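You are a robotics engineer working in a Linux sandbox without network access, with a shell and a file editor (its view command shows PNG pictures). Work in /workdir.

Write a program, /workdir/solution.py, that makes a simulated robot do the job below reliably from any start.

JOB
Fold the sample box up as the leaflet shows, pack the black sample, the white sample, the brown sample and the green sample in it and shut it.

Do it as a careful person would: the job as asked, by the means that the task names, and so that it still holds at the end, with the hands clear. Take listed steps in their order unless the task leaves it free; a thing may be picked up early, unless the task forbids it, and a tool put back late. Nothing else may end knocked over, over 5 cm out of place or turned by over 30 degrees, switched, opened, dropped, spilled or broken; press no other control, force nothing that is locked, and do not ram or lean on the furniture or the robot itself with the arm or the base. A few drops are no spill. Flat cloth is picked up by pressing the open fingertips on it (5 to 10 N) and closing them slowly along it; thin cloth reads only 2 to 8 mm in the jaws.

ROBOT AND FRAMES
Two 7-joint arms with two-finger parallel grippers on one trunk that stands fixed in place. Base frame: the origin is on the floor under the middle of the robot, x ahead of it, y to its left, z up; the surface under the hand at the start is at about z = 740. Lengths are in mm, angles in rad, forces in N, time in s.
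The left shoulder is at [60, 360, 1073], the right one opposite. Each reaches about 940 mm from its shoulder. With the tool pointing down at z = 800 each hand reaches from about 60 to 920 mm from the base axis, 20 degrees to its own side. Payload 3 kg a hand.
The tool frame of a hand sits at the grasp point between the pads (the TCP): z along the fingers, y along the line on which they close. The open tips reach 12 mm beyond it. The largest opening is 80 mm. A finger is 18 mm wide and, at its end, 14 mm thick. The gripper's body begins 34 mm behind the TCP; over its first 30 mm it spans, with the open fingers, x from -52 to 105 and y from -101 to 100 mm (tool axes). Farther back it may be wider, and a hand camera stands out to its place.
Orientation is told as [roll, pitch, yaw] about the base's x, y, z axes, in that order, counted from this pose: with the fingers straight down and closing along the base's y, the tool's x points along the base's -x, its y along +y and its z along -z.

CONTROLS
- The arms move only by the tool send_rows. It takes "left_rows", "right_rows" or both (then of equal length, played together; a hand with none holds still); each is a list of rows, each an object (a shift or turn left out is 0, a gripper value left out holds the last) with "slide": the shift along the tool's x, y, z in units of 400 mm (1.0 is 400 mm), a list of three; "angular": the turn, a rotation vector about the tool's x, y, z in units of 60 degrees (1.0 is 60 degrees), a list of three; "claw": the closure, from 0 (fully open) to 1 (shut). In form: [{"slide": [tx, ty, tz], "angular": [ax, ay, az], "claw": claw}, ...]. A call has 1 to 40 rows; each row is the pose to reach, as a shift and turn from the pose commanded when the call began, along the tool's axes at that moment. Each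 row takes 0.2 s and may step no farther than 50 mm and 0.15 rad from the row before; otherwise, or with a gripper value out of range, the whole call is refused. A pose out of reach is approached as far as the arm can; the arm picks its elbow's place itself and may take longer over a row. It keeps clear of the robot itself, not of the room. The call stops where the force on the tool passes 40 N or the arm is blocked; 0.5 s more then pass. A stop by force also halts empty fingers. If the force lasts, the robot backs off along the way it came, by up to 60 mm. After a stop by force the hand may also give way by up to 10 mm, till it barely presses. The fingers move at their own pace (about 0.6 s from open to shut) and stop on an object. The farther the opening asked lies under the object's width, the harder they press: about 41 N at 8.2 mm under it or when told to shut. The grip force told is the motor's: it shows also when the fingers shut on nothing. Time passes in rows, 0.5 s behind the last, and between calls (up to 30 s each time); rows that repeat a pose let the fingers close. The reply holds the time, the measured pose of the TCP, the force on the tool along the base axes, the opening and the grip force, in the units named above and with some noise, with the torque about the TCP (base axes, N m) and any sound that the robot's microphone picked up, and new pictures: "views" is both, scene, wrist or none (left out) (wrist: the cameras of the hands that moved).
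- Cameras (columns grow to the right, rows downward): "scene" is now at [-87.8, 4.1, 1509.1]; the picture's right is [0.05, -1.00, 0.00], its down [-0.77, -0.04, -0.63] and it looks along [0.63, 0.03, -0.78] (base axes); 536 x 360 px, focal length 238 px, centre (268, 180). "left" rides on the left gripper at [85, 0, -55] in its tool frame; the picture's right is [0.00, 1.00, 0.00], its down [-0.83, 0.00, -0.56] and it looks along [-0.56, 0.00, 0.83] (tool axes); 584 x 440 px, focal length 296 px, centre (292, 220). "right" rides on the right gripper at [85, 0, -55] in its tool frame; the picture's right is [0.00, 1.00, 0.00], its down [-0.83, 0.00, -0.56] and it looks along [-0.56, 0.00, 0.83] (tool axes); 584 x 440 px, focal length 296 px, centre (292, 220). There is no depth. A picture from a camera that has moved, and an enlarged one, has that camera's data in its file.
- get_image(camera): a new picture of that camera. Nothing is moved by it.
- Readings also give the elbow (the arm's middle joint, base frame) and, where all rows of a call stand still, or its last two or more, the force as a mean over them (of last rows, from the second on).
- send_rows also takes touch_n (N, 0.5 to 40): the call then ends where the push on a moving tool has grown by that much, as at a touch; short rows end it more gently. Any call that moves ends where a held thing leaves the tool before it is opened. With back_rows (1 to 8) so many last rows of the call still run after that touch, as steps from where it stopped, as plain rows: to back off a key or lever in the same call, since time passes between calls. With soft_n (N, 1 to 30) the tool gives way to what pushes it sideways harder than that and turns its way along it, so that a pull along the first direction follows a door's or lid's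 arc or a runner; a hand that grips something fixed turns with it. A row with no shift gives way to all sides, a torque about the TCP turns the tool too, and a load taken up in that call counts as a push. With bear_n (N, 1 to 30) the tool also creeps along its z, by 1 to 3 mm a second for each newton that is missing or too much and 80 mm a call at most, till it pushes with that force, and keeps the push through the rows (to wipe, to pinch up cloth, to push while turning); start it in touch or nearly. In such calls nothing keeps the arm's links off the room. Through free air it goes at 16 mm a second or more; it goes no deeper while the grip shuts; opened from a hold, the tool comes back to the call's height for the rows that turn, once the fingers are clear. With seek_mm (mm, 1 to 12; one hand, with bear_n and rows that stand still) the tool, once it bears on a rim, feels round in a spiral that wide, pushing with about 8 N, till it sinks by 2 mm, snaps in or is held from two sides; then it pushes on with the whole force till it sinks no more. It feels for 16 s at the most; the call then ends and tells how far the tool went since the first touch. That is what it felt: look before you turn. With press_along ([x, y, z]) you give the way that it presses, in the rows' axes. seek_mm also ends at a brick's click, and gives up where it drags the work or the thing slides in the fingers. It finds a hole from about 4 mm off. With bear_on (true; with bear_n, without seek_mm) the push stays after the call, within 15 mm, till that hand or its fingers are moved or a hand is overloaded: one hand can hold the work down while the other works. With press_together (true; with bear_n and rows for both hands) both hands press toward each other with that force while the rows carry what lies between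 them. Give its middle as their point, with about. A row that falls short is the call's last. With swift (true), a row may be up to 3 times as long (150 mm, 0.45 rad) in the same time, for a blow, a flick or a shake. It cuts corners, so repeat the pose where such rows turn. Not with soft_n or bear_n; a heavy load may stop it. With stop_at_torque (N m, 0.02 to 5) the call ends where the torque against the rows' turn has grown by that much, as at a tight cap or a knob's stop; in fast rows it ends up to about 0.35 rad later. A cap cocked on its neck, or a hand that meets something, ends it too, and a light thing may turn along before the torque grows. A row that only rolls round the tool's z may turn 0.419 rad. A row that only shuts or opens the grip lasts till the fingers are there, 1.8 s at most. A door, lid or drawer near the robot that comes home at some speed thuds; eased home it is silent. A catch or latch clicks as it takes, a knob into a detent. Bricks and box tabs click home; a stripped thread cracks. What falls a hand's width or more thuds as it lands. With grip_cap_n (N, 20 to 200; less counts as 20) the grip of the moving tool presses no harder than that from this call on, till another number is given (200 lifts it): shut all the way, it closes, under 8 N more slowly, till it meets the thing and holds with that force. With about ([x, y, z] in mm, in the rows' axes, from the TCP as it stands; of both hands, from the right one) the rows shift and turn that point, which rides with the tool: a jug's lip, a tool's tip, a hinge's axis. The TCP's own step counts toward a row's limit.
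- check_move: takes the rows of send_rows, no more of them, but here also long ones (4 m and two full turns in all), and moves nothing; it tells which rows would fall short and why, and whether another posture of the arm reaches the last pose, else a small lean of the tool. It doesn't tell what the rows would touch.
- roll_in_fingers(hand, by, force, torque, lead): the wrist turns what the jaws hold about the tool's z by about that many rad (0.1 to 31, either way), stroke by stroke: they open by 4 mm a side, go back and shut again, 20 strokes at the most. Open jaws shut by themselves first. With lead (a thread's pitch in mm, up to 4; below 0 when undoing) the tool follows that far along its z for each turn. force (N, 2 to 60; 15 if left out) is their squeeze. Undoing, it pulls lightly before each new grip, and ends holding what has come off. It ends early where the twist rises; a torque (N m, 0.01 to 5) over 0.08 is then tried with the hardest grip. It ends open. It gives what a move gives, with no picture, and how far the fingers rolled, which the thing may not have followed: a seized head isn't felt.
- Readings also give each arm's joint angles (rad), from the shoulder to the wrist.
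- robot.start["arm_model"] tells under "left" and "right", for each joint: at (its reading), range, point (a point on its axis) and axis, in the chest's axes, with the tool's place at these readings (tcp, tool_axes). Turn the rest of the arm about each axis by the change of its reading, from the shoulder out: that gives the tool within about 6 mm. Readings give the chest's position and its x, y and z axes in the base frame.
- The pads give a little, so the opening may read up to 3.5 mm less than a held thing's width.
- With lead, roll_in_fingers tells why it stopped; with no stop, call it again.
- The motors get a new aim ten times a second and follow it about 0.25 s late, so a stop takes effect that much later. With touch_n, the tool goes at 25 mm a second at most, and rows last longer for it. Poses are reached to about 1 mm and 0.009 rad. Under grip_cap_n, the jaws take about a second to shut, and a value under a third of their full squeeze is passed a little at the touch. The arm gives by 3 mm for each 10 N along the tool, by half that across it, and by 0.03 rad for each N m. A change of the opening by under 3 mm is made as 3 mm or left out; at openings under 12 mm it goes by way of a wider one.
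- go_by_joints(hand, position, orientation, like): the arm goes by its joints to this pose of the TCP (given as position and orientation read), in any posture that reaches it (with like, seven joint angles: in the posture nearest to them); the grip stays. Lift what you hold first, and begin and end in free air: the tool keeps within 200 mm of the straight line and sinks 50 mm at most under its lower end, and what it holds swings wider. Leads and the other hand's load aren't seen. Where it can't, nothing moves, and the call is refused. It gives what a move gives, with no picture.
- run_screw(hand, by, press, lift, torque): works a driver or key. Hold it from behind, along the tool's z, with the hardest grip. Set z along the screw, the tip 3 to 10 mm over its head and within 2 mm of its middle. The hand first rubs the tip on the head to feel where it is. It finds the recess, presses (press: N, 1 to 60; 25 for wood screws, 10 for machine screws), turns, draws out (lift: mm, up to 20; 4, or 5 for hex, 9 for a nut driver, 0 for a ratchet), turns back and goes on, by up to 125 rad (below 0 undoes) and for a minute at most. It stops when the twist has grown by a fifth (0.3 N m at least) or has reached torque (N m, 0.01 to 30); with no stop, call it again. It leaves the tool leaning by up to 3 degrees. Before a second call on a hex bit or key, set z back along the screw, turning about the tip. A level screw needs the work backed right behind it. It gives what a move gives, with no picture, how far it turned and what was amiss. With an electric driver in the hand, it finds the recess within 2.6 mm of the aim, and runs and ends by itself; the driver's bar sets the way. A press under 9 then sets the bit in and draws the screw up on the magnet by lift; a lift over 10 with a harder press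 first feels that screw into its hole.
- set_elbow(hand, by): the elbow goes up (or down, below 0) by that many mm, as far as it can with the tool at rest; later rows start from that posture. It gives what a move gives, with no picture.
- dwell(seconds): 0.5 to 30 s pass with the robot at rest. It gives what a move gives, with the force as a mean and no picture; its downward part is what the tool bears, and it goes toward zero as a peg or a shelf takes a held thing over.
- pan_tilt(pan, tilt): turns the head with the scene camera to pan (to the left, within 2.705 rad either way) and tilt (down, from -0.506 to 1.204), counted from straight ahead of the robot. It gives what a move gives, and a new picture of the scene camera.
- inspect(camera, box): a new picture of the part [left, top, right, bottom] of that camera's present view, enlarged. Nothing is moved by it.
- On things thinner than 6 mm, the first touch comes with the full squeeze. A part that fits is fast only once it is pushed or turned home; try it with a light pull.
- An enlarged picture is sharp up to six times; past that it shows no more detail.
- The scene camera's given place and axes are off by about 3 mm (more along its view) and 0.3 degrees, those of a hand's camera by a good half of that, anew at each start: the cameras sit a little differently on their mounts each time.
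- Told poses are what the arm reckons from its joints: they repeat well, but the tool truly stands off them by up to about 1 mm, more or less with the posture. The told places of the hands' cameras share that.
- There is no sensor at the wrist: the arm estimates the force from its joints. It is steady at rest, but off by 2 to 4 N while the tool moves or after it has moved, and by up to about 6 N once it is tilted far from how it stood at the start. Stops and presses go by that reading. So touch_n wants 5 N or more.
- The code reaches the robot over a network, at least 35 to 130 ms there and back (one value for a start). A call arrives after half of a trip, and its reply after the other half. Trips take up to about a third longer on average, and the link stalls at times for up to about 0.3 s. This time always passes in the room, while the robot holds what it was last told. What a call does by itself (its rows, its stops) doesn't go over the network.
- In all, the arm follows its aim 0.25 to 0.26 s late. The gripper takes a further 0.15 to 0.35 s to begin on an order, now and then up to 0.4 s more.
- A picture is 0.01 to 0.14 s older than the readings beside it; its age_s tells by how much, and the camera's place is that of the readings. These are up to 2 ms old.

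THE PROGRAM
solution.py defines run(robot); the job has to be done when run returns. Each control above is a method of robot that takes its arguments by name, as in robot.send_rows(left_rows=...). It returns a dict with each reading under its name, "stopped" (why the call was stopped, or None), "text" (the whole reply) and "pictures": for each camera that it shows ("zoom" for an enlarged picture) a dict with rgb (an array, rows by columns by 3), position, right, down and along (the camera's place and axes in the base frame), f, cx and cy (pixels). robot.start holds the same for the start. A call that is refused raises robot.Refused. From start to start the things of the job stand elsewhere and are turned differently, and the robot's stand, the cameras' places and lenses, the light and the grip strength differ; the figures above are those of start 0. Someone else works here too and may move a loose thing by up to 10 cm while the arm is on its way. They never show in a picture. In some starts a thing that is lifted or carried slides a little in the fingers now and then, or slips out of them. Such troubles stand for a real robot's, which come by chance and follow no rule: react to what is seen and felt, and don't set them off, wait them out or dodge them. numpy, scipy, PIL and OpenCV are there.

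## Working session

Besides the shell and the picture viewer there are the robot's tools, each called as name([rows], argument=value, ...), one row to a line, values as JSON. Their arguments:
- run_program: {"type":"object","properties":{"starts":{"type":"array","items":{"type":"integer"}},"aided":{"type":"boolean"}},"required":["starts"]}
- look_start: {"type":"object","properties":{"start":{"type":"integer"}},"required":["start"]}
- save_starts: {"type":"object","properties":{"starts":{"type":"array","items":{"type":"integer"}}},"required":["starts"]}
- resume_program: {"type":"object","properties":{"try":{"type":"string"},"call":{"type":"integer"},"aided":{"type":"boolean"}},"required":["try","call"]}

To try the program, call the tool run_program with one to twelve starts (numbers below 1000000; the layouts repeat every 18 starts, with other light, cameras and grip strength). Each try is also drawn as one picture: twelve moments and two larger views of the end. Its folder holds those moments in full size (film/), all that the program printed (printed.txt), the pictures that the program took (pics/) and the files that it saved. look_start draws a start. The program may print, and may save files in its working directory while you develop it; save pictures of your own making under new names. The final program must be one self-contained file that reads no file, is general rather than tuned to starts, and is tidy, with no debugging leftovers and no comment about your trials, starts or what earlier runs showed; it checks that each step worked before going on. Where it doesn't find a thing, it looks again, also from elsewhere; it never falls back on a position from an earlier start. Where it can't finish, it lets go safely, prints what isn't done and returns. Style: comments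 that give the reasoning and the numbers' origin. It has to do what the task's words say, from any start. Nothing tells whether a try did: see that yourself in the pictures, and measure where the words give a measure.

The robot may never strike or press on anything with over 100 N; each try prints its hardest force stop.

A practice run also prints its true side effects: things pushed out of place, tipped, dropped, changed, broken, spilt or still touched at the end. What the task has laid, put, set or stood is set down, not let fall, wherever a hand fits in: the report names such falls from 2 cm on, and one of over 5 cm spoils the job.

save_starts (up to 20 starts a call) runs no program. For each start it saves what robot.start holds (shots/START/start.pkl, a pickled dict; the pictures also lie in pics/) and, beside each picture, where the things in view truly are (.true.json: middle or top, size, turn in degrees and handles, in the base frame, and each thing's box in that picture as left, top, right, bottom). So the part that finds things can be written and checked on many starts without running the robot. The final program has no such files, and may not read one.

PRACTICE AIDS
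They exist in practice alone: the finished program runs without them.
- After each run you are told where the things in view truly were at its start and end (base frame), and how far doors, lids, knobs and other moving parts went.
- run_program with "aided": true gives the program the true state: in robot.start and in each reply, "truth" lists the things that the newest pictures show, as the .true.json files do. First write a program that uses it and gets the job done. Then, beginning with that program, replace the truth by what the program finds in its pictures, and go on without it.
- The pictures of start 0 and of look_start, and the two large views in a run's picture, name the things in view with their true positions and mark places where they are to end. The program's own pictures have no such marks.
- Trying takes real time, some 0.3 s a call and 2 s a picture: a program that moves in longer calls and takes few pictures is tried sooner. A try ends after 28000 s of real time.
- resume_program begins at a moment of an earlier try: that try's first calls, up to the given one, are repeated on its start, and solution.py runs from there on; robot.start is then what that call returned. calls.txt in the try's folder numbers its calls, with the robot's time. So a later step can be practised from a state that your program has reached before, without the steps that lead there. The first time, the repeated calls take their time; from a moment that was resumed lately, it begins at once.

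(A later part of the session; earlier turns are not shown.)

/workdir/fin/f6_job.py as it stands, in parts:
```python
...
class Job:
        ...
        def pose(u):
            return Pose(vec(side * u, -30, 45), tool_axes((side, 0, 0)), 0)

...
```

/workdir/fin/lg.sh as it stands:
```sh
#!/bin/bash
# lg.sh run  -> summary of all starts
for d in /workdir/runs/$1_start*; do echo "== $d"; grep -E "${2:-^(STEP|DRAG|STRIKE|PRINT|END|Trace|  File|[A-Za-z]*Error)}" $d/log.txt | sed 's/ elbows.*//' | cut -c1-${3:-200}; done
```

run_program(starts=[18,19,23,25,27,29,30,35], aided=true)

```text
start 18: the program ran to its end; ended at 1290 s after 699 calls; force stops 3, the hardest at 50 N; side effects: none; picture: runs/065_start18/film.png
truly, at the start (base frame, mm): sample box middle [507.0, 115.0, 741.0], turned 32.0 degrees; sample middle [674.0, -132.0, 762.0], turned 96.0 degrees; sample box inside top [506.0, 116.0, 743.0], turned 32.0 degrees; sample middle [596.0, -136.0, 762.0], turned 89.0 degrees; sample middle [518.0, -140.0, 762.0], turned 91.0 degrees; sample middle [440.0, -144.0, 762.0], turned 98.0 degrees; sample box right back ear middle [557.0, 267.0, 741.0], turned to 0.0 degrees (shut 90.0, open 0.0); sample box right side middle [611.0, 180.0, 741.0], turned to 0.0 degrees (shut 90.0, open 0.0); sample box right lid wing middle [495.0, 348.0, 741.0], turned to 0.0 degrees (shut 90.0, open 0.0); sample box right front ear middle [667.0, 90.0, 741.0], turned to -0.0 degrees (shut 90.0, open 0.0); box leaflet middle [832.0, 432.0, 873.0], turned -99.0 degrees; sample box back wall middle [452.0, 202.0, 741.0], turned to -0.0 degrees (shut 90.0, open 0.0); sample box lid middle [400.0, 286.0, 741.0], turned to -0.0 degrees (shut 90.0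, open 0.0); sample board middle [557.0, -138.0, 746.0], turned 93.0 degrees; sample box front wall middle [561.0, 27.0, 741.0], turned to -0.0 degrees (shut 90.0, open 0.0); sample box wall top middle [574.0, 6.0, 741.0], turned to -0.0 degrees (shut 90.0, open 0.0)
truly, at the end (base frame, mm): sample box middle [445.0, 40.0, 741.0], turned -91.0 degrees; sample box inside top [447.0, 40.0, 743.0], turned -91.0 degrees; sample box left side middle [447.0, 142.0, 763.0], turned to 89.7 degrees (shut 90.0, open 0.0); sample box left lid wing middle [450.0, 138.0, 764.0], turned to 87.5 degrees (shut 90.0, open 0.0); sample box lid middle [450.0, 40.0, 781.0], turned to 92.9 degrees (shut 90.0, open 0.0); sample box wall top middle [366.0, 42.0, 785.0], turned to 80.7 degrees (shut 90.0, open 0.0); sample box inner wall middle [370.0, 42.0, 765.0], turned to 98.2 degrees (shut 90.0, open 0.0); sample box lid flap middle [378.0, 42.0, 760.0], turned to 100.6 degrees (shut 90.0, open 0.0); sample box front wall middle [363.0, 42.0, 763.0], turned to 89.4 degrees (shut 90.0, open 0.0); sample box right side middle [443.0, -61.0, 763.0], turned to 89.4 degrees (shut 90.0, open 0.0); sample box right lid wing middle [446.0, -57.0, 764.0], turned to 87.4 degrees (shut 90.0, open 0.0); sample board middle [557.0, -138.0, 746.0], turned 93.0 degrees; sample box back wall middle [526.0, 39.0, 763.0], turned to 89.8 degrees (shut 90.0, open 0.0); sample box right back ear middle [522.0, -38.0, 763.0], turned to 89.5 degrees (shut 90.0, open 0.0)
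truly, parts that move: sample box right back ear turns from 90 (shut) to 0 (open) degrees: 0 at the start, -18.9 to 148 on the way, 89.5 at the end; sample box right side turns from 90 (shut) to 0 (open) degrees: 0 at the start, 0 to 142.7 on the way, 89.4 at the end; sample box right lid wing turns from 90 (shut) to 0 (open) degrees: 0 at the start, -0.1 to 100.4 on the way, 87.4 at the end; sample box right front ear turns from 90 (shut) to 0 (open) degrees: -0 at the start, -18.9 to 154.1 on the way, 89.5 at the end; sample box back wall turns from 90 (shut) to 0 (open) degrees: -0 at the start, -1 to 90.6 on the way, 89.8 at the end; sample box lid turns from 90 (shut) to 0 (open) degrees: -0 at the start, -0.1 to 92.9 on the way, 92.9 at the end; sample box front wall turns from 90 (shut) to 0 (open) degrees: -0 at the start, -0 to 90.6 on the way, 89.4 at the end; sample box wall top turns from 90 (shut) to 0 (open) degrees: -0 at the start, -0 to 98.3 on the way, 80.7 at the end
Trouble with the left ears: a hand cannot reach its place
Trouble with the right wing: stopped in row 3 (left hand): the force on the tool passed its limit at 50 N (the readings are from after the stop); the commanded pose is now the measured one
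Trouble with the right wing: stopped in row 3 (left hand): the force on the tool passed its limit at 44 N (the readings are from after the stop); the commanded pose is now the measured one
Trouble with the right wing: stopped in row 4 (left hand): the force on the tool passed its limit at 50 N (the readings are from after the stop); the commanded pose is now the measured one
Trouble with the lid: it does not stay shut
Trouble with the lid: it does not stay shut
Trouble with the lid: it does not stay shut
Trouble with the lid: it does not stay shut
Trouble with the lid: it does not stay shut

start 19: the program ran to its end; ended at 908 s after 519 calls; force stops 1, the hardest at 57 N; side effects: none; picture: runs/065_start19/film.png
truly, at the start (base frame, mm): sample box middle [475.0, 21.0, 741.0], turned -78.0 degrees; sample middle [615.0, -318.0, 762.0], turned 73.0 degrees; sample box inside top [477.0, 21.0, 743.0], turned -78.0 degrees; sample middle [541.0, -292.0, 762.0], turned 66.0 degrees; sample middle [468.0, -265.0, 762.0], turned 68.0 degrees; sample middle [395.0, -239.0, 762.0], turned 75.0 degrees; sample board middle [505.0, -279.0, 746.0], turned 70.0 degrees; sample box back wall middle [576.0, 42.0, 741.0], turned to -0.0 degrees (shut 90.0, open 0.0); sample box left side middle [449.0, 141.0, 741.0], turned to 0.0 degrees (shut 90.0, open 0.0); sample box front wall middle [374.0, -1.0, 741.0], turned to -0.0 degrees (shut 90.0, open 0.0); sample box left back ear middle [550.0, 162.0, 741.0], turned to 0.0 degrees (shut 90.0, open 0.0); sample box wall top middle [350.0, -6.0, 741.0], turned to -0.0 degrees (shut 90.0, open 0.0); sample box right side middle [500.0, -100.0, 741.0], turned to 0.0 degrees (shut 90.0, open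 0.0); sample box left front ear middle [346.0, 119.0, 741.0], turned to -0.0 degrees (shut 90.0, open 0.0); sample box inner wall middle [326.0, -11.0, 741.0], turned to 0.0 degrees (shut 90.0, open 0.0); sample box right back ear middle [601.0, -78.0, 741.0], turned to 0.0 degrees (shut 90.0, open 0.0)
truly, at the end (base frame, mm): sample box inside top [456.0, -4.0, 743.0], turned -108.0 degrees; sample board middle [505.0, -279.0, 746.0], turned 70.0 degrees; box leaflet middle [766.0, 417.0, 873.0], turned -90.0 degrees
truly, parts that move: sample box back wall turns from 90 (shut) to 0 (open) degrees: -0 at the start, -0.9 to 90.6 on the way, 90.6 at the end; sample box left side turns from 90 (shut) to 0 (open) degrees: 0 at the start, 0 to 144.5 on the way, 89.4 at the end; sample box front wall turns from 90 (shut) to 0 (open) degrees: -0 at the start, -0 to 90.6 on the way, 89.4 at the end; sample box left back ear turns from 90 (shut) to 0 (open) degrees: 0 at the start, -23.8 to 147.1 on the way, 90 at the end; sample box wall top turns from 90 (shut) to 0 (open) degrees: -0 at the start, -0 to 98 on the way, 79.6 at the end; sample box right side turns from 90 (shut) to 0 (open) degrees: 0 at the start, 0 to 143 on the way, 89.4 at the end; sample box left front ear turns from 90 (shut) to 0 (open) degrees: -0 at the start, -23.8 to 148.9 on the way, 89.5 at the end; sample box inner wall turns from 90 (shut) to 0 (open) degrees: 0 at the start, 0 to 110 on the way, 99.3 at the end
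Trouble with the left wing: stopped in row 4 (right hand): the force on the tool passed its limit at 57 N (the readings are from after the stop); the commanded pose is now the measured one

start 23: the program ran to its end; ended at 718 s after 403 calls; force stops 5, the hardest at 69 N; side effects: sample box lid is still touched; picture: runs/065_start23/film.png
truly, at the start (base frame, mm): sample box middle [479.0, 236.0, 741.0], turned -106.0 degrees; sample middle [294.0, -76.0, 762.0], turned -68.0 degrees; sample box inside top [481.0, 235.0, 743.0], turned -106.0 degrees; sample middle [368.0, -51.0, 762.0], turned -75.0 degrees; sample middle [442.0, -25.0, 762.0], turned -73.0 degrees; sample middle [516.0, 0.0, 762.0], turned -66.0 degrees; sample box left side middle [513.0, 354.0, 741.0], turned to 0.0 degrees (shut 90.0, open 0.0); sample box left back ear middle [612.0, 326.0, 741.0], turned to 0.0 degrees (shut 90.0, open 0.0); sample box left front ear middle [412.0, 383.0, 741.0], turned to -0.0 degrees (shut 90.0, open 0.0); box leaflet middle [716.0, 613.0, 873.0], turned -104.0 degrees; drop cloth middle [778.0, -340.0, 765.0], its own corners [[858.0, -437.0, 747.0], [811.0, -343.0, 741.0], [860.0, -262.0, 780.0], [696.0, -336.0, 743.0]], 16% lying open; sample box front wall middle [380.0, 264.0, 741.0], turned to -0.0 degrees (shut 90.0, open 0.0); sample box back wall middle [579.0, 208.0, 741.0], turned to -0.0 degrees (shut 90.0, open 0.0); sample box left lid wing middle [707.0, 289.0, 741.0], turned to 0.0 degrees (shut 90.0, open 0.0); sample box wall top middle [356.0, 271.0, 741.0], turned to -0.0 degrees (shut 90.0, open 0.0); sample box inner wall middle [333.0, 278.0, 741.0], turned to 0.0 degrees (shut 90.0, open 0.0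)
truly, at the end (base frame, mm): sample box middle [388.0, 175.0, 742.0], turned -81.0 degrees; sample middle [294.0, -76.0, 762.0], turned -68.0 degrees; sample box inside top [390.0, 175.0, 743.0], turned -81.0 degrees; sample middle [368.0, -51.0, 762.0], turned -75.0 degrees; sample middle [442.0, -25.0, 762.0], turned -73.0 degrees; sample middle [516.0, 0.0, 762.0], turned -66.0 degrees; sample box right lid wing middle [608.0, 96.0, 742.0], turned to 2.1 degrees (shut 90.0, open 0.0); sample box left lid wing middle [572.0, 320.0, 742.0], turned to 1.4 degrees (shut 90.0, open 0.0); sample box lid flap middle [659.0, 219.0, 758.0], turned to 101.0 degrees (shut 90.0, open 0.0); sample box lid middle [587.0, 207.0, 741.0], turned to 0.0 degrees (shut 90.0, open 0.0); sample box right back ear middle [480.0, 111.0, 763.0], turned to 85.8 degrees (shut 90.0, open 0.0); sample box back wall middle [490.0, 192.0, 742.0], turned to -0.0 degrees (shut 90.0, open 0.0); sample box left back ear middle [454.0, 264.0, 763.0], turned to 88.4 degrees (shut 90.0, open 0.0); sample box right side middle [404.0, 74.0, 763.0], turned to 88.6 degrees (shut 90.0, open 0.0); sample board middle [405.0, -38.0, 746.0], turned -71.0 degrees; sample box left side middle [372.0, 276.0, 763.0], turned to 89.7 degrees (shut 90.0, open 0.0)
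truly, parts that move: sample box left side turns from 90 (shut) to 0 (open) degrees: 0 at the start, 0 to 143.4 on the way, 89.7 at the end; sample box left back ear turns from 90 (shut) to 0 (open) degrees: 0 at the start, -20.9 to 151 on the way, 88.4 at the end; sample box left front ear turns from 90 (shut) to 0 (open) degrees: -0 at the start, -20.9 to 151.7 on the way, 89.6 at the end; sample box front wall turns from 90 (shut) to 0 (open) degrees: -0 at the start, -0 to 90.6 on the way, 89.4 at the end; sample box back wall turns from 90 (shut) to 0 (open) degrees: -0 at the start, -1 to 0.5 on the way, -0 at the end; sample box left lid wing turns from 90 (shut) to 0 (open) degrees: 0 at the start, 0 to 2.6 on the way, 1.4 at the end; sample box wall top turns from 90 (shut) to 0 (open) degrees: -0 at the start, -0 to 98.3 on the way, 78.9 at the end; sample box inner wall turns from 90 (shut) to 0 (open) degrees: 0 at the start, 0 to 109.5 on the way, 99.9 at the end
Trouble with the right wing: stopped in row 4 (left hand): the force on the tool passed its limit at 55 N (the readings are from after the stop); the commanded pose is now the measured one
Trouble with the right wing: stopped in row 7 (left hand): the force on the tool passed its limit at 64 N (the readings are from after the stop); the commanded pose is now the measured one
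Trouble with the right wing: stopped in row 4 (left hand): the force on the tool passed its limit at 69 N (the readings are from after the stop); the commanded pose is now the measured one
Trouble with the right wing: stopped in row 4 (left hand): the force on the tool passed its limit at 52 N (the readings are from after the stop); the commanded pose is now the measured one
Trouble with the right wing: stopped in row 4 (left hand): the force on the tool passed its limit at 63 N (the readings are from after the stop); the commanded pose is now the measured one

start 25: the program ran to its end; ended at 1327 s after 748 calls; force stops 9, the hardest at 45 N; side effects: sample box lid is still touched; picture: runs/065_start25/film.png
truly, at the start (base frame, mm): sample box middle [602.0, 211.0, 741.0], turned -92.0 degrees; sample middle [648.0, -4.0, 762.0], turned 128.0 degrees; sample box inside top [604.0, 211.0, 743.0], turned -92.0 degrees; sample middle [584.0, -49.0, 762.0], turned 121.0 degrees; sample middle [520.0, -93.0, 762.0], turned 123.0 degrees; sample middle [456.0, -138.0, 762.0], turned 130.0 degrees; sample box front wall middle [499.0, 214.0, 741.0], turned to -0.0 degrees (shut 90.0, open 0.0); sample box wall top middle [474.0, 215.0, 741.0], turned to -0.0 degrees (shut 90.0, open 0.0); sample box inner wall middle [450.0, 216.0, 741.0], turned to 0.0 degrees (shut 90.0, open 0.0); sample board middle [552.0, -71.0, 746.0], turned 125.0 degrees; sample box left front ear middle [501.0, 337.0, 741.0], turned to -0.0 degrees (shut 90.0, open 0.0); sample box left side middle [606.0, 334.0, 741.0], turned to 0.0 degrees (shut 90.0, open 0.0); sample box right front ear middle [493.0, 91.0, 741.0], turned to -0.0 degrees (shut 90.0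, open 0.0); sample box right side middle [598.0, 88.0, 741.0], turned to 0.0 degrees (shut 90.0, open 0.0); sample box back wall middle [705.0, 207.0, 741.0], turned to -0.0 degrees (shut 90.0, open 0.0); sample box left back ear middle [709.0, 330.0, 741.0], turned to 0.0 degrees (shut 90.0, open 0.0)
truly, at the end (base frame, mm): sample box middle [453.0, 248.0, 742.0], turned -104.0 degrees; sample middle [648.0, -4.0, 762.0], turned 128.0 degrees; sample box inside top [455.0, 247.0, 743.0], turned -104.0 degrees; sample middle [584.0, -49.0, 762.0], turned 121.0 degrees; sample box left lid wing middle [678.0, 310.0, 742.0], turned to 0.1 degrees (shut 90.0, open 0.0); sample box right lid wing middle [626.0, 96.0, 755.0], turned to 56.0 degrees (shut 90.0, open 0.0); sample box lid flap middle [720.0, 183.0, 759.0], turned to 98.8 degrees (shut 90.0, open 0.0); sample box lid middle [648.0, 200.0, 741.0], turned to 0.0 degrees (shut 90.0, open 0.0); sample box left back ear middle [549.0, 304.0, 763.0], turned to 86.1 degrees (shut 90.0, open 0.0); sample box back wall middle [553.0, 223.0, 742.0], turned to -0.0 degrees (shut 90.0, open 0.0); sample box right back ear middle [511.0, 154.0, 763.0], turned to 87.8 degrees (shut 90.0, open 0.0); sample box left side middle [477.0, 347.0, 763.0], turned to 89.7 degrees (shut 90.0, open 0.0); sample board middle [552.0, -71.0, 746.0], turned 125.0 degrees; sample box right side middle [429.0, 149.0, 763.0], turned to 88.6 degrees (shut 90.0, open 0.0); sample box inner wall middle [380.0, 266.0, 764.0], turned to 98.0 degrees (shut 90.0, open 0.0); sample box wall top middle [377.0, 266.0, 785.0], turned to 81.0 degrees (shut 90.0, open 0.0)
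truly, parts that move: sample box front wall turns from 90 (shut) to 0 (open) degrees: -0 at the start, -0 to 99.4 on the way, 89.4 at the end; sample box wall top turns from 90 (shut) to 0 (open) degrees: -0 at the start, -0 to 98 on the way, 81 at the end; sample box inner wall turns from 90 (shut) to 0 (open) degrees: 0 at the start, 0 to 110.2 on the way, 98 at the end; sample box left front ear turns from 90 (shut) to 0 (open) degrees: -0 at the start, -19.4 to 148.5 on the way, 89.5 at the end; sample box left side turns from 90 (shut) to 0 (open) degrees: 0 at the start, 0 to 142.9 on the way, 89.7 at the end; sample box right front ear turns from 90 (shut) to 0 (open) degrees: -0 at the start, -10.8 to 153.7 on the way, 89.5 at the end; sample box right side turns from 90 (shut) to 0 (open) degrees: 0 at the start, 0 to 139.5 on the way, 88.6 at the end; sample box back wall turns from 90 (shut) to 0 (open) degrees: -0 at the start, -1 to 0.1 on the way, -0 at the end
Trouble with the right ears: the right hand met something on its way
Trouble with the front wall: the right hand met something on its way
Trouble with the front wall: the right hand met something on its way
Trouble with the front wall: the right hand met something on its way
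Trouble with the front wall: the right hand met something on its way
Trouble with the right wing: stopped in row 3 (left hand): the force on the tool passed its limit at 40 N (the readings are from after the stop); the commanded pose is now the measured one
Trouble with the right wing: stopped in row 3 (left hand): the force on the tool passed its limit at 45 N (the readings are from after the stop); the commanded pose is now the measured one
Trouble with the left wing: stopped in row 4 (right hand): the force on the tool passed its limit at 40 N (the readings are from after the stop); the commanded pose is now the measured one
Trouble with the left wing: stopped in row 4 (right hand): the force on the tool passed its limit at 41 N (the readings are from after the stop); the commanded pose is now the measured one
Trouble with the left wing: stopped in row 4 (right hand): the force on the tool passed its limit at 40 N (the readings are from after the stop); the commanded pose is now the measured one
Trouble with the left wing: stopped in row 6 (right hand): the force on the tool passed its limit at 40 N (the readings are from after the stop); the commanded pose is now the measured one
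Trouble with the left wing: stopped in row 5 (right hand): the force on the tool passed its limit at 42 N (the readings are from after the stop); the commanded pose is now the measured one

start 27: the program ran to its end; ended at 929 s after 532 calls; force stops 0; side effects: stone green is still touched; picture: runs/065_start27/film.png
truly, at the start (base frame, mm): sample box middle [543.0, 128.0, 741.0], turned -74.0 degrees; sample middle [562.0, -82.0, 762.0], turned -112.0 degrees; sample box inside top [545.0, 129.0, 743.0], turned -74.0 degrees; sample middle [633.0, -116.0, 762.0], turned -119.0 degrees; sample middle [703.0, -150.0, 762.0], turned -117.0 degrees; sample middle [774.0, -183.0, 762.0], turned -110.0 degrees; sample box left back ear middle [609.0, 275.0, 741.0], turned to 0.0 degrees (shut 90.0, open 0.0); sample box back wall middle [643.0, 157.0, 741.0], turned to -0.0 degrees (shut 90.0, open 0.0); sample box left side middle [510.0, 247.0, 741.0], turned to 0.0 degrees (shut 90.0, open 0.0); sample box left lid wing middle [709.0, 293.0, 741.0], turned to 0.0 degrees (shut 90.0, open 0.0); sample box right front ear middle [476.0, -19.0, 741.0], turned to -0.0 degrees (shut 90.0, open 0.0); sample box lid middle [737.0, 183.0, 741.0], turned to 0.0 degrees (shut 90.0, open 0.0); sample board middle [668.0, -133.0, 746.0], turned -115.0 degrees; sample box left front ear middle [409.0, 218.0, 741.0], turned to -0.0 degrees (shut 90.0, open 0.0); sample box right side middle [577.0, 10.0, 741.0], turned to 0.0 degrees (shut 90.0, open 0.0); sample box front wall middle [444.0, 100.0, 741.0], turned to -0.0 degrees (shut 90.0, open 0.0)
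truly, at the end (base frame, mm): sample box middle [449.0, 40.0, 741.0], turned -67.0 degrees; sample middle [413.0, 70.0, 753.0], turned -68.0 degrees; sample box inside top [450.0, 40.0, 743.0], turned -67.0 degrees; sample middle [445.0, -6.0, 753.0], turned -67.0 degrees; sample middle [475.0, 97.0, 753.0], turned -68.0 degrees; sample middle [776.0, -186.0, 762.0], turned -108.0 degrees; sample board middle [668.0, -141.0, 746.0], turned -113.0 degrees; drop cloth middle [829.0, -389.0, 765.0], its own corners [[908.0, -486.0, 747.0], [861.0, -392.0, 741.0], [910.0, -312.0, 780.0], [746.0, -386.0, 743.0]], 16% lying open; sample box right lid wing middle [678.0, 21.0, 755.0], turned to 57.2 degrees (shut 90.0, open 0.0); sample box right back ear middle [552.0, -1.0, 763.0], turned to 88.3 degrees (shut 90.0, open 0.0); sample box right side middle [488.0, -54.0, 763.0], turned to 88.6 degrees (shut 90.0, open 0.0); sample box lid middle [634.0, 118.0, 742.0], turned to -0.0 degrees (shut 90.0, open 0.0); sample box lid flap middle [702.0, 146.0, 758.0], turned to 100.7 degrees (shut 90.0, open 0.0); box leaflet middle [749.0, 543.0, 873.0], turned -101.0 degrees; sample box back wall middle [544.0, 80.0, 742.0], turned to 0.0 degrees (shut 90.0, open 0.0); sample box left lid wing middle [596.0, 217.0, 755.0], turned to 56.9 degrees (shut 90.0, open 0.0)
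truly, parts that move: sample box left back ear turns from 90 (shut) to 0 (open) degrees: 0 at the start, -14.3 to 149.3 on the way, 87.6 at the end; sample box back wall turns from 90 (shut) to 0 (open) degrees: -0 at the start, -0.8 to 1.8 on the way, 0 at the end; sample box left side turns from 90 (shut) to 0 (open) degrees: 0 at the start, 0 to 141.2 on the way, 89.7 at the end; sample box left lid wing turns from 90 (shut) to 0 (open) degrees: 0 at the start, -0.1 to 99.7 on the way, 56.9 at the end; sample box right front ear turns from 90 (shut) to 0 (open) degrees: -0 at the start, -18.4 to 148.9 on the way, 89.5 at the end; sample box lid turns from 90 (shut) to 0 (open) degrees: 0 at the start, -0.1 to 0.1 on the way, -0 at the end; sample box left front ear turns from 90 (shut) to 0 (open) degrees: -0 at the start, -14.3 to 143.6 on the way, 89.5 at the end; sample box right side turns from 90 (shut) to 0 (open) degrees: 0 at the start, 0 to 142.5 on the way, 88.6 at the end
Trouble with the front wall: the right hand met something on its way
Trouble with the green sample: the fingers met something beside it
Trouble with the green sample: the fingers met something beside it
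Trouble with the green sample: the fingers met something beside it
Trouble with the green sample: the fingers met something beside it
Trouble with the green sample: the fingers met something beside it

start 29: the program ran to its end; ended at 806 s after 452 calls; force stops 5, the hardest at 171 N; side effects: sample box lid is still touched; picture: runs/065_start29/film.png
truly, at the start (base frame, mm): sample box middle [594.0, 144.0, 741.0], turned -67.0 degrees; sample middle [674.0, -75.0, 762.0], turned 98.0 degrees; sample box inside top [596.0, 144.0, 743.0], turned -67.0 degrees; sample middle [596.0, -82.0, 762.0], turned 91.0 degrees; sample middle [518.0, -89.0, 762.0], turned 93.0 degrees; sample middle [440.0, -95.0, 762.0], turned 100.0 degrees; sample box back wall middle [689.0, 184.0, 741.0], turned to -0.0 degrees (shut 90.0, open 0.0); sample box left back ear middle [640.0, 297.0, 741.0], turned to 0.0 degrees (shut 90.0, open 0.0); sample box left side middle [546.0, 257.0, 741.0], turned to 0.0 degrees (shut 90.0, open 0.0); sample board middle [557.0, -85.0, 746.0], turned 95.0 degrees; sample box lid middle [779.0, 223.0, 741.0], turned to 0.0 degrees (shut 90.0, open 0.0); sample box left lid wing middle [737.0, 328.0, 741.0], turned to 0.0 degrees (shut 90.0, open 0.0); sample box front wall middle [499.0, 103.0, 741.0], turned to -0.0 degrees (shut 90.0, open 0.0); sample box left front ear middle [449.0, 215.0, 741.0], turned to -0.0 degrees (shut 90.0, open 0.0); sample box right back ear middle [737.0, 71.0, 741.0], turned to 0.0 degrees (shut 90.0, open 0.0); sample box right side middle [643.0, 30.0, 741.0], turned to 0.0 degrees (shut 90.0, open 0.0)
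truly, at the end (base frame, mm): sample box middle [475.0, 202.0, 742.0], turned -97.0 degrees; sample middle [674.0, -75.0, 762.0], turned 98.0 degrees; sample box inside top [477.0, 202.0, 743.0], turned -97.0 degrees; sample middle [596.0, -82.0, 762.0], turned 91.0 degrees; sample middle [518.0, -89.0, 762.0], turned 93.0 degrees; sample middle [440.0, -95.0, 762.0], turned 100.0 degrees; sample box right lid wing middle [664.0, 65.0, 742.0], turned to -0.0 degrees (shut 90.0, open 0.0); sample box left lid wing middle [692.0, 290.0, 742.0], turned to 1.4 degrees (shut 90.0, open 0.0); sample box lid flap middle [748.0, 169.0, 759.0], turned to 99.8 degrees (shut 90.0, open 0.0); sample box lid middle [675.0, 178.0, 741.0], turned to 0.0 degrees (shut 90.0, open 0.0); sample box right back ear middle [544.0, 116.0, 763.0], turned to 87.5 degrees (shut 90.0, open 0.0); sample board middle [557.0, -85.0, 746.0], turned 95.0 degrees; sample box back wall middle [578.0, 190.0, 742.0], turned to -0.0 degrees (shut 90.0, open 0.0); sample box left back ear middle [563.0, 269.0, 763.0], turned to 88.5 degrees (shut 90.0, open 0.0); sample box right side middle [463.0, 101.0, 763.0], turned to 88.6 degrees (shut 90.0, open 0.0); sample box left side middle [488.0, 303.0, 763.0], turned to 89.8 degrees (shut 90.0, open 0.0)
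truly, parts that move: sample box back wall turns from 90 (shut) to 0 (open) degrees: -0 at the start, -1 to 0.5 on the way, -0 at the end; sample box left back ear turns from 90 (shut) to 0 (open) degrees: 0 at the start, -22.8 to 151.8 on the way, 88.5 at the end; sample box left side turns from 90 (shut) to 0 (open) degrees: 0 at the start, 0 to 144.1 on the way, 89.8 at the end; sample box lid turns from 90 (shut) to 0 (open) degrees: 0 at the start, -0.1 to 0.2 on the way, 0 at the end; sample box left lid wing turns from 90 (shut) to 0 (open) degrees: 0 at the start, 0 to 3.1 on the way, 1.4 at the end; sample box front wall turns from 90 (shut) to 0 (open) degrees: -0 at the start, -0 to 90.6 on the way, 89.4 at the end; sample box left front ear turns from 90 (shut) to 0 (open) degrees: -0 at the start, -22.8 to 150.3 on the way, 89.6 at the end; sample box right back ear turns from 90 (shut) to 0 (open) degrees: 0 at the start, -23.8 to 149.4 on the way, 87.5 at the end
Trouble with the right wing: stopped in row 4 (left hand): the force on the tool passed its limit at 54 N (the readings are from after the stop); the commanded pose is now the measured one
Trouble with the right wing: stopped in row 4 (left hand): the force on the tool passed its limit at 165 N (the readings are from after the stop); the commanded pose is now the measured one
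Trouble with the right wing: stopped in row 8 (left hand): the force on the tool passed its limit at 40 N (the readings are from after the stop); the commanded pose is now the measured one
Trouble with the right wing: stopped in row 4 (left hand): the force on the tool passed its limit at 171 N (the readings are from after the stop); the commanded pose is now the measured one
Trouble with the right wing: stopped in row 4 (left hand): the force on the tool passed its limit at 43 N (the readings are from after the stop); the commanded pose is now the measured one

start 30: the program ran to its end; ended at 877 s after 492 calls; force stops 1, the hardest at 43 N; side effects: none; picture: runs/065_start30/film.png
truly, at the start (base frame, mm): sample box middle [401.0, -12.0, 741.0], turned -84.0 degrees; sample middle [394.0, -269.0, 762.0], turned -78.0 degrees; sample box inside top [403.0, -11.0, 743.0], turned -84.0 degrees; sample middle [471.0, -257.0, 762.0], turned -85.0 degrees; sample middle [548.0, -246.0, 762.0], turned -83.0 degrees; sample middle [625.0, -234.0, 762.0], turned -76.0 degrees; sample box left side middle [389.0, 111.0, 741.0], turned to 0.0 degrees (shut 90.0, open 0.0); sample box left back ear middle [491.0, 121.0, 741.0], turned to 0.0 degrees (shut 90.0, open 0.0); sample box back wall middle [504.0, -2.0, 741.0], turned to -0.0 degrees (shut 90.0, open 0.0); sample box left front ear middle [284.0, 100.0, 741.0], turned to 0.0 degrees (shut 90.0, open 0.0); sample box front wall middle [298.0, -22.0, 741.0], turned to -0.0 degrees (shut 90.0, open 0.0); sample box wall top middle [273.0, -24.0, 741.0], turned to -0.0 degrees (shut 90.0, open 0.0); sample board middle [510.0, -251.0, 746.0], turned -81.0 degrees; sample box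 inner wall middle [249.0, -27.0, 741.0], turned to -0.0 degrees (shut 90.0, open 0.0); sample box right side middle [413.0, -134.0, 741.0], turned to 0.0 degrees (shut 90.0, open 0.0); sample box left lid wing middle [593.0, 121.0, 741.0], turned to 0.0 degrees (shut 90.0, open 0.0)
truly, at the end (base frame, mm): sample box inside top [388.0, -71.0, 743.0], turned -66.0 degrees; sample board middle [510.0, -251.0, 746.0], turned -81.0 degrees; box leaflet middle [751.0, 383.0, 873.0], turned -95.0 degrees; drop cloth middle [778.0, -540.0, 765.0], its own corners [[858.0, -637.0, 747.0], [811.0, -543.0, 741.0], [860.0, -462.0, 780.0], [696.0, -536.0, 743.0]], 16% lying open; sample box right side middle [427.0, -165.0, 763.0], turned to 89.3 degrees (shut 90.0, open 0.0); sample box right lid wing middle [427.0, -160.0, 765.0], turned to 87.4 degrees (shut 90.0, open 0.0)
truly, parts that move: sample box left side turns from 90 (shut) to 0 (open) degrees: 0 at the start, 0 to 144.3 on the way, 89.5 at the end; sample box left back ear turns from 90 (shut) to 0 (open) degrees: 0 at the start, -23.2 to 145 on the way, 90 at the end; sample box back wall turns from 90 (shut) to 0 (open) degrees: -0 at the start, -1.4 to 90.6 on the way, 90.6 at the end; sample box left front ear turns from 90 (shut) to 0 (open) degrees: 0 at the start, -23.2 to 149.2 on the way, 89.5 at the end; sample box front wall turns from 90 (shut) to 0 (open) degrees: -0 at the start, -0 to 90.6 on the way, 89.4 at the end; sample box wall top turns from 90 (shut) to 0 (open) degrees: -0 at the start, -0 to 98.2 on the way, 79.4 at the end; sample box inner wall turns from 90 (shut) to 0 (open) degrees: -0 at the start, -0 to 109.3 on the way, 99.5 at the end; sample box right side turns from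 90 (shut) to 0 (open) degrees: 0 at the start, 0 to 143.7 on the way, 89.3 at the end
Trouble with the right side: a hand cannot reach its place
Trouble with the left wing: stopped in row 3 (right hand): the force on the tool passed its limit at 43 N (the readings are from after the stop); the commanded pose is now the measured one

start 35: the program ran to its end; ended at 1050 s after 617 calls; force stops 5, the hardest at 60 N; side effects: none; picture: runs/065_start35/film.png
truly, at the start (base frame, mm): sample box middle [443.0, 110.0, 741.0], turned -98.0 degrees; sample middle [751.0, -164.0, 762.0], turned 78.0 degrees; sample box inside top [445.0, 109.0, 743.0], turned -98.0 degrees; sample middle [676.0, -145.0, 762.0], turned 71.0 degrees; sample middle [600.0, -125.0, 762.0], turned 73.0 degrees; sample middle [525.0, -105.0, 762.0], turned 80.0 degrees; sample board middle [638.0, -135.0, 746.0], turned 75.0 degrees; sample box left back ear middle [563.0, 216.0, 741.0], turned to 0.0 degrees (shut 90.0, open 0.0); sample box right back ear middle [527.0, -27.0, 741.0], turned to 0.0 degrees (shut 90.0, open 0.0); sample box left lid wing middle [662.0, 192.0, 741.0], turned to 0.0 degrees (shut 90.0, open 0.0); sample box left side middle [461.0, 231.0, 741.0], turned to 0.0 degrees (shut 90.0, open 0.0); sample box right lid wing middle [628.0, -33.0, 741.0], turned to 0.0 degrees (shut 90.0, open 0.0); sample box right side middle [425.0, -12.0, 741.0], turned to 0.0 degrees (shut 90.0, open 0.0); sample box back wall middle [545.0, 94.0, 741.0], turned to -0.0 degrees (shut 90.0, open 0.0); box leaflet middle [723.0, 500.0, 873.0], turned -87.0 degrees; sample box lid middle [642.0, 80.0, 741.0], turned to 0.0 degrees (shut 90.0, open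 0.0)
truly, at the end (base frame, mm): sample box middle [436.0, 27.0, 741.0], turned -76.0 degrees; sample box inside top [438.0, 28.0, 743.0], turned -76.0 degrees; box leaflet middle [723.0, 500.0, 873.0], turned -87.0 degrees
truly, parts that move: sample box left back ear turns from 90 (shut) to 0 (open) degrees: 0 at the start, -21.3 to 150.9 on the way, 90 at the end; sample box right back ear turns from 90 (shut) to 0 (open) degrees: 0 at the start, -21.4 to 149.8 on the way, 90 at the end; sample box left lid wing turns from 90 (shut) to 0 (open) degrees: 0 at the start, 0 to 100.6 on the way, 87.5 at the end; sample box left side turns from 90 (shut) to 0 (open) degrees: 0 at the start, 0 to 143.5 on the way, 90 at the end; sample box right lid wing turns from 90 (shut) to 0 (open) degrees: 0 at the start, 0 to 103.4 on the way, 86.6 at the end; sample box right side turns from 90 (shut) to 0 (open) degrees: 0 at the start, 0 to 143.6 on the way, 89.3 at the end; sample box back wall turns from 90 (shut) to 0 (open) degrees: -0 at the start, -1 to 90.6 on the way, 90.6 at the end; sample box lid turns from 90 (shut) to 0 (open) degrees: 0 at the start, -0.1 to 91.9 on the way, 91.9 at the end
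Trouble with the left ears: a hand cannot reach its place
Trouble with the right wing: stopped in row 7 (left hand): the force on the tool passed its limit at 45 N (the readings are from after the stop); the commanded pose is now the measured one
Trouble with the left wing: stopped in row 4 (right hand): the force on the tool passed its limit at 41 N (the readings are from after the stop); the commanded pose is now the measured one
Trouble with the left wing: stopped in row 4 (right hand): the force on the tool passed its limit at 44 N (the readings are from after the stop); the commanded pose is now the measured one
Trouble with the left wing: stopped in row 4 (right hand): the force on the tool passed its limit at 60 N (the readings are from after the stop); the commanded pose is now the measured one
Trouble with the left wing: stopped in row 4 (right hand): the force on the tool passed its limit at 54 N (the readings are from after the stop); the commanded pose is now the measured one
```

```bash
cd /workdir/fin; cat > sh.sh <<'EOF'
#!/bin/bash
# sh.sh run start from to [width]
awk -v a=$3 -v b=$4 '{ if (match($0,/#[0-9]+/)) n=substr($0,RSTART+1,RLENGTH-1)+0; if (n>=a && n<=b) print }' /workdir/runs/$1_start$2/log.txt | sed -e 's/ (the readings are.*//' -e 's/; the commanded pose.*//' -e 's/stopped in //' -e 's/the force on the tool //' -e 's/ approached as far as the arm can: row [0-9]*//' -e "s/'//g" -e 's/send_ //' -e 's/ elbows.*//' -e 's/ cpu.*//' | cut -c1-${5:-190}
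EOF
chmod +x sh.sh; ./lg.sh 065 '^(DRAG|STRIKE|PRINT|END|STEP.*(front|flap|lid|black))' 110 | sed -e 's/Trouble with the //' -e 's/the force on the tool passed its limit//' | head -150
```

```text
== /workdir/runs/065_start18
DRAG #57 right (-104,10,32) (508,116,32) -> (498,106,-100)
PRINT #151 left ears: a hand cannot reach its place
STRIKE #151 left ears ['left', 'right'] (496,109,-101)
DRAG #162 left (-104,10,32) (512,95,-99) -> (512,55,-81)
STEP #207 t=406 front wall ['right', 'left'] room 33
DRAG #266 left (-103,10,32) (513,57,-81) -> (403,167,-111)
STEP #279 t=516 flap ['right', 'left'] room 28
PRINT #330 right wing: stopped in row 3 (left hand):  a
PRINT #357 right wing: stopped in row 3 (left hand):  a
PRINT #402 right wing: stopped in row 4 (left hand):  a
DRAG #487 left (-102,10,32) (416,189,-115) -> (446,39,-91)
STEP #501 t=886 black sample ['right'] room 22
STEP #575 t=994 lid ['left', 'right'] room 22
PRINT #596 lid: it does not stay shut
STEP #600 t=1053 lid ['left', 'right'] room 22
PRINT #621 lid: it does not stay shut
STEP #626 t=1114 lid ['left', 'right'] room 22
PRINT #647 lid: it does not stay shut
STEP #651 t=1175 lid ['left', 'right'] room 22
PRINT #672 lid: it does not stay shut
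STEP #678 t=1236 lid ['left', 'right'] room 22
PRINT #699 lid: it does not stay shut
PRINT stopped the lid failed five times
END #699 t=1290 real=1362 ['black sample', 'brown sample', 'flap', 'front wall', 'green sample', 'left ears', 
== /workdir/runs/065_start19
STRIKE #93 right ears ['right', 'left'] (476,21,-78)
DRAG #94 left (-103,10,32) (476,21,-78) -> (456,-9,-108)
STEP #168 t=320 front wall ['left', 'right'] room 29
STEP #224 t=405 flap ['right', 'left'] room 35
PRINT #379 left wing: stopped in row 4 (right hand):  a
STEP #424 t=745 black sample ['right'] room 28
STEP #497 t=847 lid ['left', 'right'] room 28
END #519 t=908 real=1001 ['black sample', 'brown sample', 'flap', 'front wall', 'green sample', 'left ears', '
== /workdir/runs/065_start23
DRAG #128 left (-104,10,32) (481,238,-106) -> (541,168,-106)
STEP #171 t=332 front wall ['left', 'right'] room 28
DRAG #229 left (-104,10,32) (544,174,-105) -> (384,164,-81)
STEP #242 t=446 flap ['left', 'right'] room 21
PRINT #295 right wing: stopped in row 4 (left hand):  a
PRINT #322 right wing: stopped in row 7 (left hand):  a
PRINT #348 right wing: stopped in row 4 (left hand):  a
PRINT #376 right wing: stopped in row 4 (left hand):  a
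PRINT #403 right wing: stopped in row 4 (left hand):  a
PRINT stopped the right wing failed five times
END #403 t=718 real=759 ['flap', 'front wall', 'left ears', 'left side', 'right ears', 'right side']
== /workdir/runs/065_start25
DRAG #92 left (-104,10,32) (605,209,-92) -> (565,209,-98)
PRINT #122 right ears: the right hand met something on its way
DRAG #163 left (-105,10,32) (583,219,-99) -> (573,189,-81)
STEP #206 t=400 front wall ['right', 'left'] room 36
PRINT #224 front wall: the right hand met something on its way
STEP #234 t=444 front wall ['right', 'left'] room 37
PRINT #247 front wall: the right hand met something on its way
DRAG #259 left (-104,10,32) (653,206,-79) -> (643,186,-79)
STEP #272 t=515 front wall ['right', 'left'] room 27
PRINT #286 front wall: the right hand met something on its way
STRIKE #297 front wall ['right', 'left'] (652,172,-84)
DRAG #298 left (-104,10,32) (702,202,-78) -> (602,212,-84)
STEP #311 t=589 front wall ['right', 'left'] room 28
PRINT #323 front wall: the right hand met something on its way
STRIKE #334 front wall ['right', 'left'] (648,220,-83)
DRAG #335 left (-105,10,32) (648,220,-83) -> (588,210,-83)
STEP #348 t=654 front wall ['right', 'left'] room 25
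DRAG #404 left (-103,10,32) (593,210,-83) -> (443,270,-107)
STEP #417 t=763 flap ['left', 'right'] room 36
PRINT #472 right wing: stopped in row 3 (left hand):  a
PRINT #502 right wing: stopped in row 3 (left hand):  a
PRINT #600 left wing: stopped in row 4 (right hand):  a
PRINT #627 left wing: stopped in row 4 (right hand):  a
PRINT #675 left wing: stopped in row 4 (right hand):  a
DRAG #686 left (-102,10,32) (452,277,-105) -> (452,247,-105)
PRINT #718 left wing: stopped in row 6 (right hand):  a
PRINT #748 left wing: stopped in row 5 (right hand):  a
PRINT stopped the left wing failed five times
END #748 t=1327 real=1427 ['flap', 'front wall', 'left ears', 'left side', 'right ears', 'right side', 'right 
== /workdir/runs/065_start27
DRAG #128 left (-105,10,32) (545,126,-74) -> (445,36,-68)
STEP #178 t=350 front wall ['right', 'left'] room 21
PRINT #199 front wall: the right hand met something on its way
STEP #210 t=405 front wall ['right', 'left'] room 20
DRAG #249 left (-102,10,32) (506,69,-64) -> (446,39,-70)
STEP #262 t=494 flap ['left', 'right'] room 19
STEP #415 t=772 black sample ['right'] room 17
PRINT #478 green sample: the fingers met something beside it
PRINT #491 green sample: the fingers met something beside it
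PRINT #505 green sample: the fingers met something beside it
PRINT #518 green sample: the fingers met something beside it
PRINT #532 green sample: the fingers met something beside it
PRINT stopped the green sample failed five times
END #532 t=929 real=1035 ['black sample', 'brown sample', 'flap', 'front wall', 'left ears', 'left side', 'lef
== /workdir/runs/065_start29
STRIKE #24 left side ['left', 'right'] (594,144,-67)
DRAG #58 right (104,10,32) (595,144,-67) -> (595,144,-97)
STEP #168 t=338 front wall ['left', 'right'] room 31
DRAG #225 left (-104,10,32) (597,146,-96) -> (457,186,-96)
STEP #237 t=445 flap ['left', 'right'] room 19
PRINT #287 right wing: stopped in row 4 (left hand):  a
PRINT #314 right wing: stopped in row 4 (left hand):  a
PRINT #379 right wing: stopped in row 8 (left hand):  a
PRINT #408 right wing: stopped in row 4 (left hand):  a
PRINT #452 right wing: stopped in row 4 (left hand):  a
PRINT stopped the right wing failed five times
END #452 t=806 real=864 ['flap', 'front wall', 'left ears', 'left side', 'right ears', 'right side']
== /workdir/runs/065_start30
PRINT #70 right side: a hand cannot reach its place
STRIKE #70 right side ['right', 'left'] (402,-12,-84)
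DRAG #78 left (-104,10,32) (402,-12,-84) -> (422,18,-102)
STEP #184 t=354 front wall ['left', 'right'] room 37
STEP #231 t=428 flap ['right', 'left'] room 29
DRAG #267 left (-103,10,32) (425,24,-104) -> (385,-66,-68)
PRINT #333 left wing: stopped in row 3 (right hand):  a
STEP #392 t=708 black sample ['right'] room 23
STEP #469 t=814 lid ['left', 'right'] room 23
END #492 t=877 real=935 ['black sample', 'brown sample', 'flap', 'front wall', 'green sample', 'left ears', 'l
== /workdir/runs/065_start35
PRINT #145 left ears: a hand cannot reach its place
STRIKE #145 left ears ['left', 'right'] (445,109,-98)
DRAG #159 left (-104,10,32) (462,95,-97) -> (452,45,-79)
STEP #197 t=368 front wall ['right', 'left'] room 22
STEP #254 t=450 flap ['left', 'right'] room 19
PRINT #306 right wing: stopped in row 7 (left hand):  a
DRAG #316 left (-103,10,32) (454,49,-78) -> (434,49,-72)
PRINT #382 left wing: stopped in row 4 (right hand):  a
PRINT #408 left wing: stopped in row 4 (right hand):  a
PRINT #435 left wing: stopped in row 4 (right hand):  a
PRINT #463 left wing: stopped in row 4 (right hand):  a
DRAG #506 left (-104,10,32) (448,44,-70) -> (438,24,-76)
STEP #520 t=883 black sample ['right'] room 20
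STEP #593 t=988 lid ['left', 'right'] room 20
END #617 t=1050 real=1129 ['black sample', 'brown sample', 'flap', 'front wall', 'green sample', 'left ears', 
```

```bash
cd /workdir/fin; ./sh.sh 065 29 270 316 150; echo; ./sh.sh 065 29 237 256 150
```

```text
  #270 523 25  L(-71.1,239.5,89.2) F(-1,-1,1) w0.0 R(126.3,185.6,88.1) F(2,-0,-1) w0.0  
 LOOK #273 p70 share (0.86) (456.7,186.0,-94.2) err (0.7,1.0,-0.2) fw 90/89, wt 80/79, iw 99/99, flap 100/100, ls 89/90, lfe 90/90, lbe 88/89, rs 88/8
  #274 525 2  L(-72.8,239.6,62.3) F(-0,0,0) w0.0  
  #275 527 9 {touch_n: 12} L(-72.4,238.9,19.6) F(-1,-1,1) w0.0  
  #276 529 6  L(-72.8,239.1,16.6) F(-1,-3,8) w0.0  
  #277 531 7 {bear_n: 28, bear_on: True} L(-72.6,239.9,16.4) F(-4,-10,28) w0.0  
  #278 532 2  R(126.7,185.6,60.9) F(1,-0,1) w0.0  
  #279 534 9 {touch_n: 12} R(127.2,186.0,17.6) F(-0,-0,1) w0.0  
  #280 536 6  R(126.8,185.5,15.1) F(2,-1,7) w0.0  
  #281 538 6  R(154.9,185.3,12.1) F(2,-0,2) w0.0  
  #282 539 1  R(152.2,185.7,12.5) F(2,1,0) w0.0  
  #283 539 1  R(149.0,185.4,12.9) F(2,1,1) w0.0  
  #284 540 3  R(146.6,185.4,12.2) F(6,0,1) w0.0  
  #285 542 2  R(146.3,185.4,12.3) F(10,-1,2) w0.0  
  #286 543 7  R(142.1,186.2,30.3) F(14,-1,-4) w0.0  
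  #287 545 5  R(143.8,185.8,25.3) F(1,3,-2) w0.0 STOP row 4 (left hand): passed its limit at 54 N
PRINT #287 Trouble with the right wing: row 4 (left hand): passed its limit at 54 N
  #288 546 4  L(-74.3,242.2,38.4) F(-0,-1,-1) w0.0  
  #289 547 3  L(-74.8,241.9,89.0) F(-1,-1,-0) w0.0  
  #290 548 4  R(143.9,186.9,89.8) F(1,1,-1) w0.0  
  #291 554 25  L(-368.4,-83.6,189.0) F(-1,-1,-1) w0.0 R(748.6,-1.5,190.8) F(-1,-0,-2) w0.0  
  #292 556 go_by  {hand: right} L(-368.9,-83.9,188.8) F(-1,-1,-0) w0.0 R(747.7,-1.5,190.0) F(1,1,-2) w0.0  
 LOOK #293 p71 share (0.88) (460.6,189.1,-94.7) err (-0.4,1.1,0.3) fw 90/89, wt 80/79, iw 99/99, flap 100/100, ls 89/90, lfe 90/90, lbe 88/89, rs 88/8
 AROUND p73 leaflet (850,584,-91)  board (552,-84,96) edge (336,100,0) samples bl(672,-75,98) wh(596,-80,90) br(518,-89,92) gr(441,-94,101) (2,2,1,1)
STEP #296 t=556 right wing [right, left] room 29
  #297 563 25  L(-74.1,239.6,89.5) F(-1,-0,-0) w0.0 R(127.4,186.1,89.8) F(-0,0,-0) w0.0  
 LOOK #300 p76 share (0.83) (461.2,189.0,-94.7) err (0.2,1.0,0.3) fw 90/89, wt 80/79, iw 99/99, flap 100/100, ls 89/90, lfe 90/90, lbe 88/89, rs 88/89
  #301 565 2  L(-72.9,240.1,61.1) F(-1,0,-0) w0.0  
  #302 567 9 {touch_n: 12} L(-73.0,240.5,19.2) F(-1,-1,1) w0.0  
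  #303 569 6  L(-73.4,240.6,16.8) F(-2,-2,7) w0.0  
  #304 571 7 {bear_n: 28, bear_on: True} L(-73.3,240.7,16.4) F(-5,-10,28) w0.0  
  #305 572 2  R(127.4,185.4,62.9) F(1,-1,0) w0.0  
  #306 574 9 {touch_n: 12} R(127.8,185.5,19.9) F(2,0,1) w0.0  
  #307 576 6  R(127.2,185.9,15.2) F(3,-1,4) w0.0  
  #308 578 6  R(155.5,185.9,14.3) F(3,1,-1) w0.0  
  #309 578 1  R(152.6,185.6,13.6) F(3,1,-0) w0.0  
  #310 579 1  R(149.9,186.0,12.8) F(3,1,0) w0.0  
  #311 580 3  R(146.3,185.8,13.5) F(6,-1,1) w0.0  
  #312 581 2  R(146.1,185.8,13.5) F(11,-2,3) w0.0  
  #313 583 7  R(142.0,186.6,30.8) F(14,-3,-4) w0.0  
  #314 584 5  R(144.5,187.1,25.6) F(-0,1,-1) w0.0 STOP row 4 (left hand): passed its limit at 165 N
PRINT #314 Trouble with the right wing: row 4 (left hand): passed its limit at 165 N
  #315 586 4  L(-73.4,244.4,37.7) F(0,-1,1) w0.0  
  #316 587 3  L(-74.1,243.9,89.1) F(-0,-1,-0) w0.0  

STEP #237 t=445 flap [left, right] room 19
  #238 452 28  L(-49.1,305.6,89.9) F(-1,-1,0) w0.0 R(60.4,170.9,90.4) F(1,1,-3) w0.0  
 LOOK #241 p62 share (0.91) (458.1,187.9,-96.0) err (0.1,0.9,-0.0) fw 90/89, wt 80/79, iw 99/100, ls 89/90, lfe 90/90, lbe 88/89, rs 88/89, rfe 90/90,
  #242 453 2  R(60.2,171.2,62.9) F(0,1,-1) w0.0  
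  #243 455 9 {touch_n: 12} R(59.7,170.7,20.5) F(1,2,-0) w0.0  
  #244 457 7  R(59.9,170.9,16.7) F(2,-1,8) w0.0  
  #245 459 7 {bear_n: 28, bear_on: True} R(57.6,172.3,16.6) F(9,-4,26) w0.0  
  #246 460 2  L(-49.1,305.4,62.7) F(0,-1,-1) w0.0  
  #247 462 9 {touch_n: 12} L(-48.8,305.7,19.5) F(-1,-1,0) w0.0  
  #248 464 6  L(-48.8,305.4,15.6) F(-1,-0,4) w0.0  
  #249 467 6  L(-49.1,333.5,14.6) F(0,-0,0) w0.0  
  #250 468 1  L(-48.7,330.8,13.0) F(0,-1,1) w0.0  
  #251 468 1  L(-49.1,327.4,13.2) F(-0,-1,0) w0.0  
  #252 469 3  L(-50.5,325.7,14.2) F(-2,7,-0) w0.0  
  #253 471 7  L(-49.0,314.4,35.2) F(0,0,0) w0.0  
  #254 473 5  L(-49.0,331.3,15.9) F(-1,-0,0) w0.0  
  #255 478 24  L(-48.8,264.6,23.4) F(-2,-3,6) w0.0  
  #256 479 1  L(-49.5,265.8,21.1) F(1,-4,5) w0.0  
```

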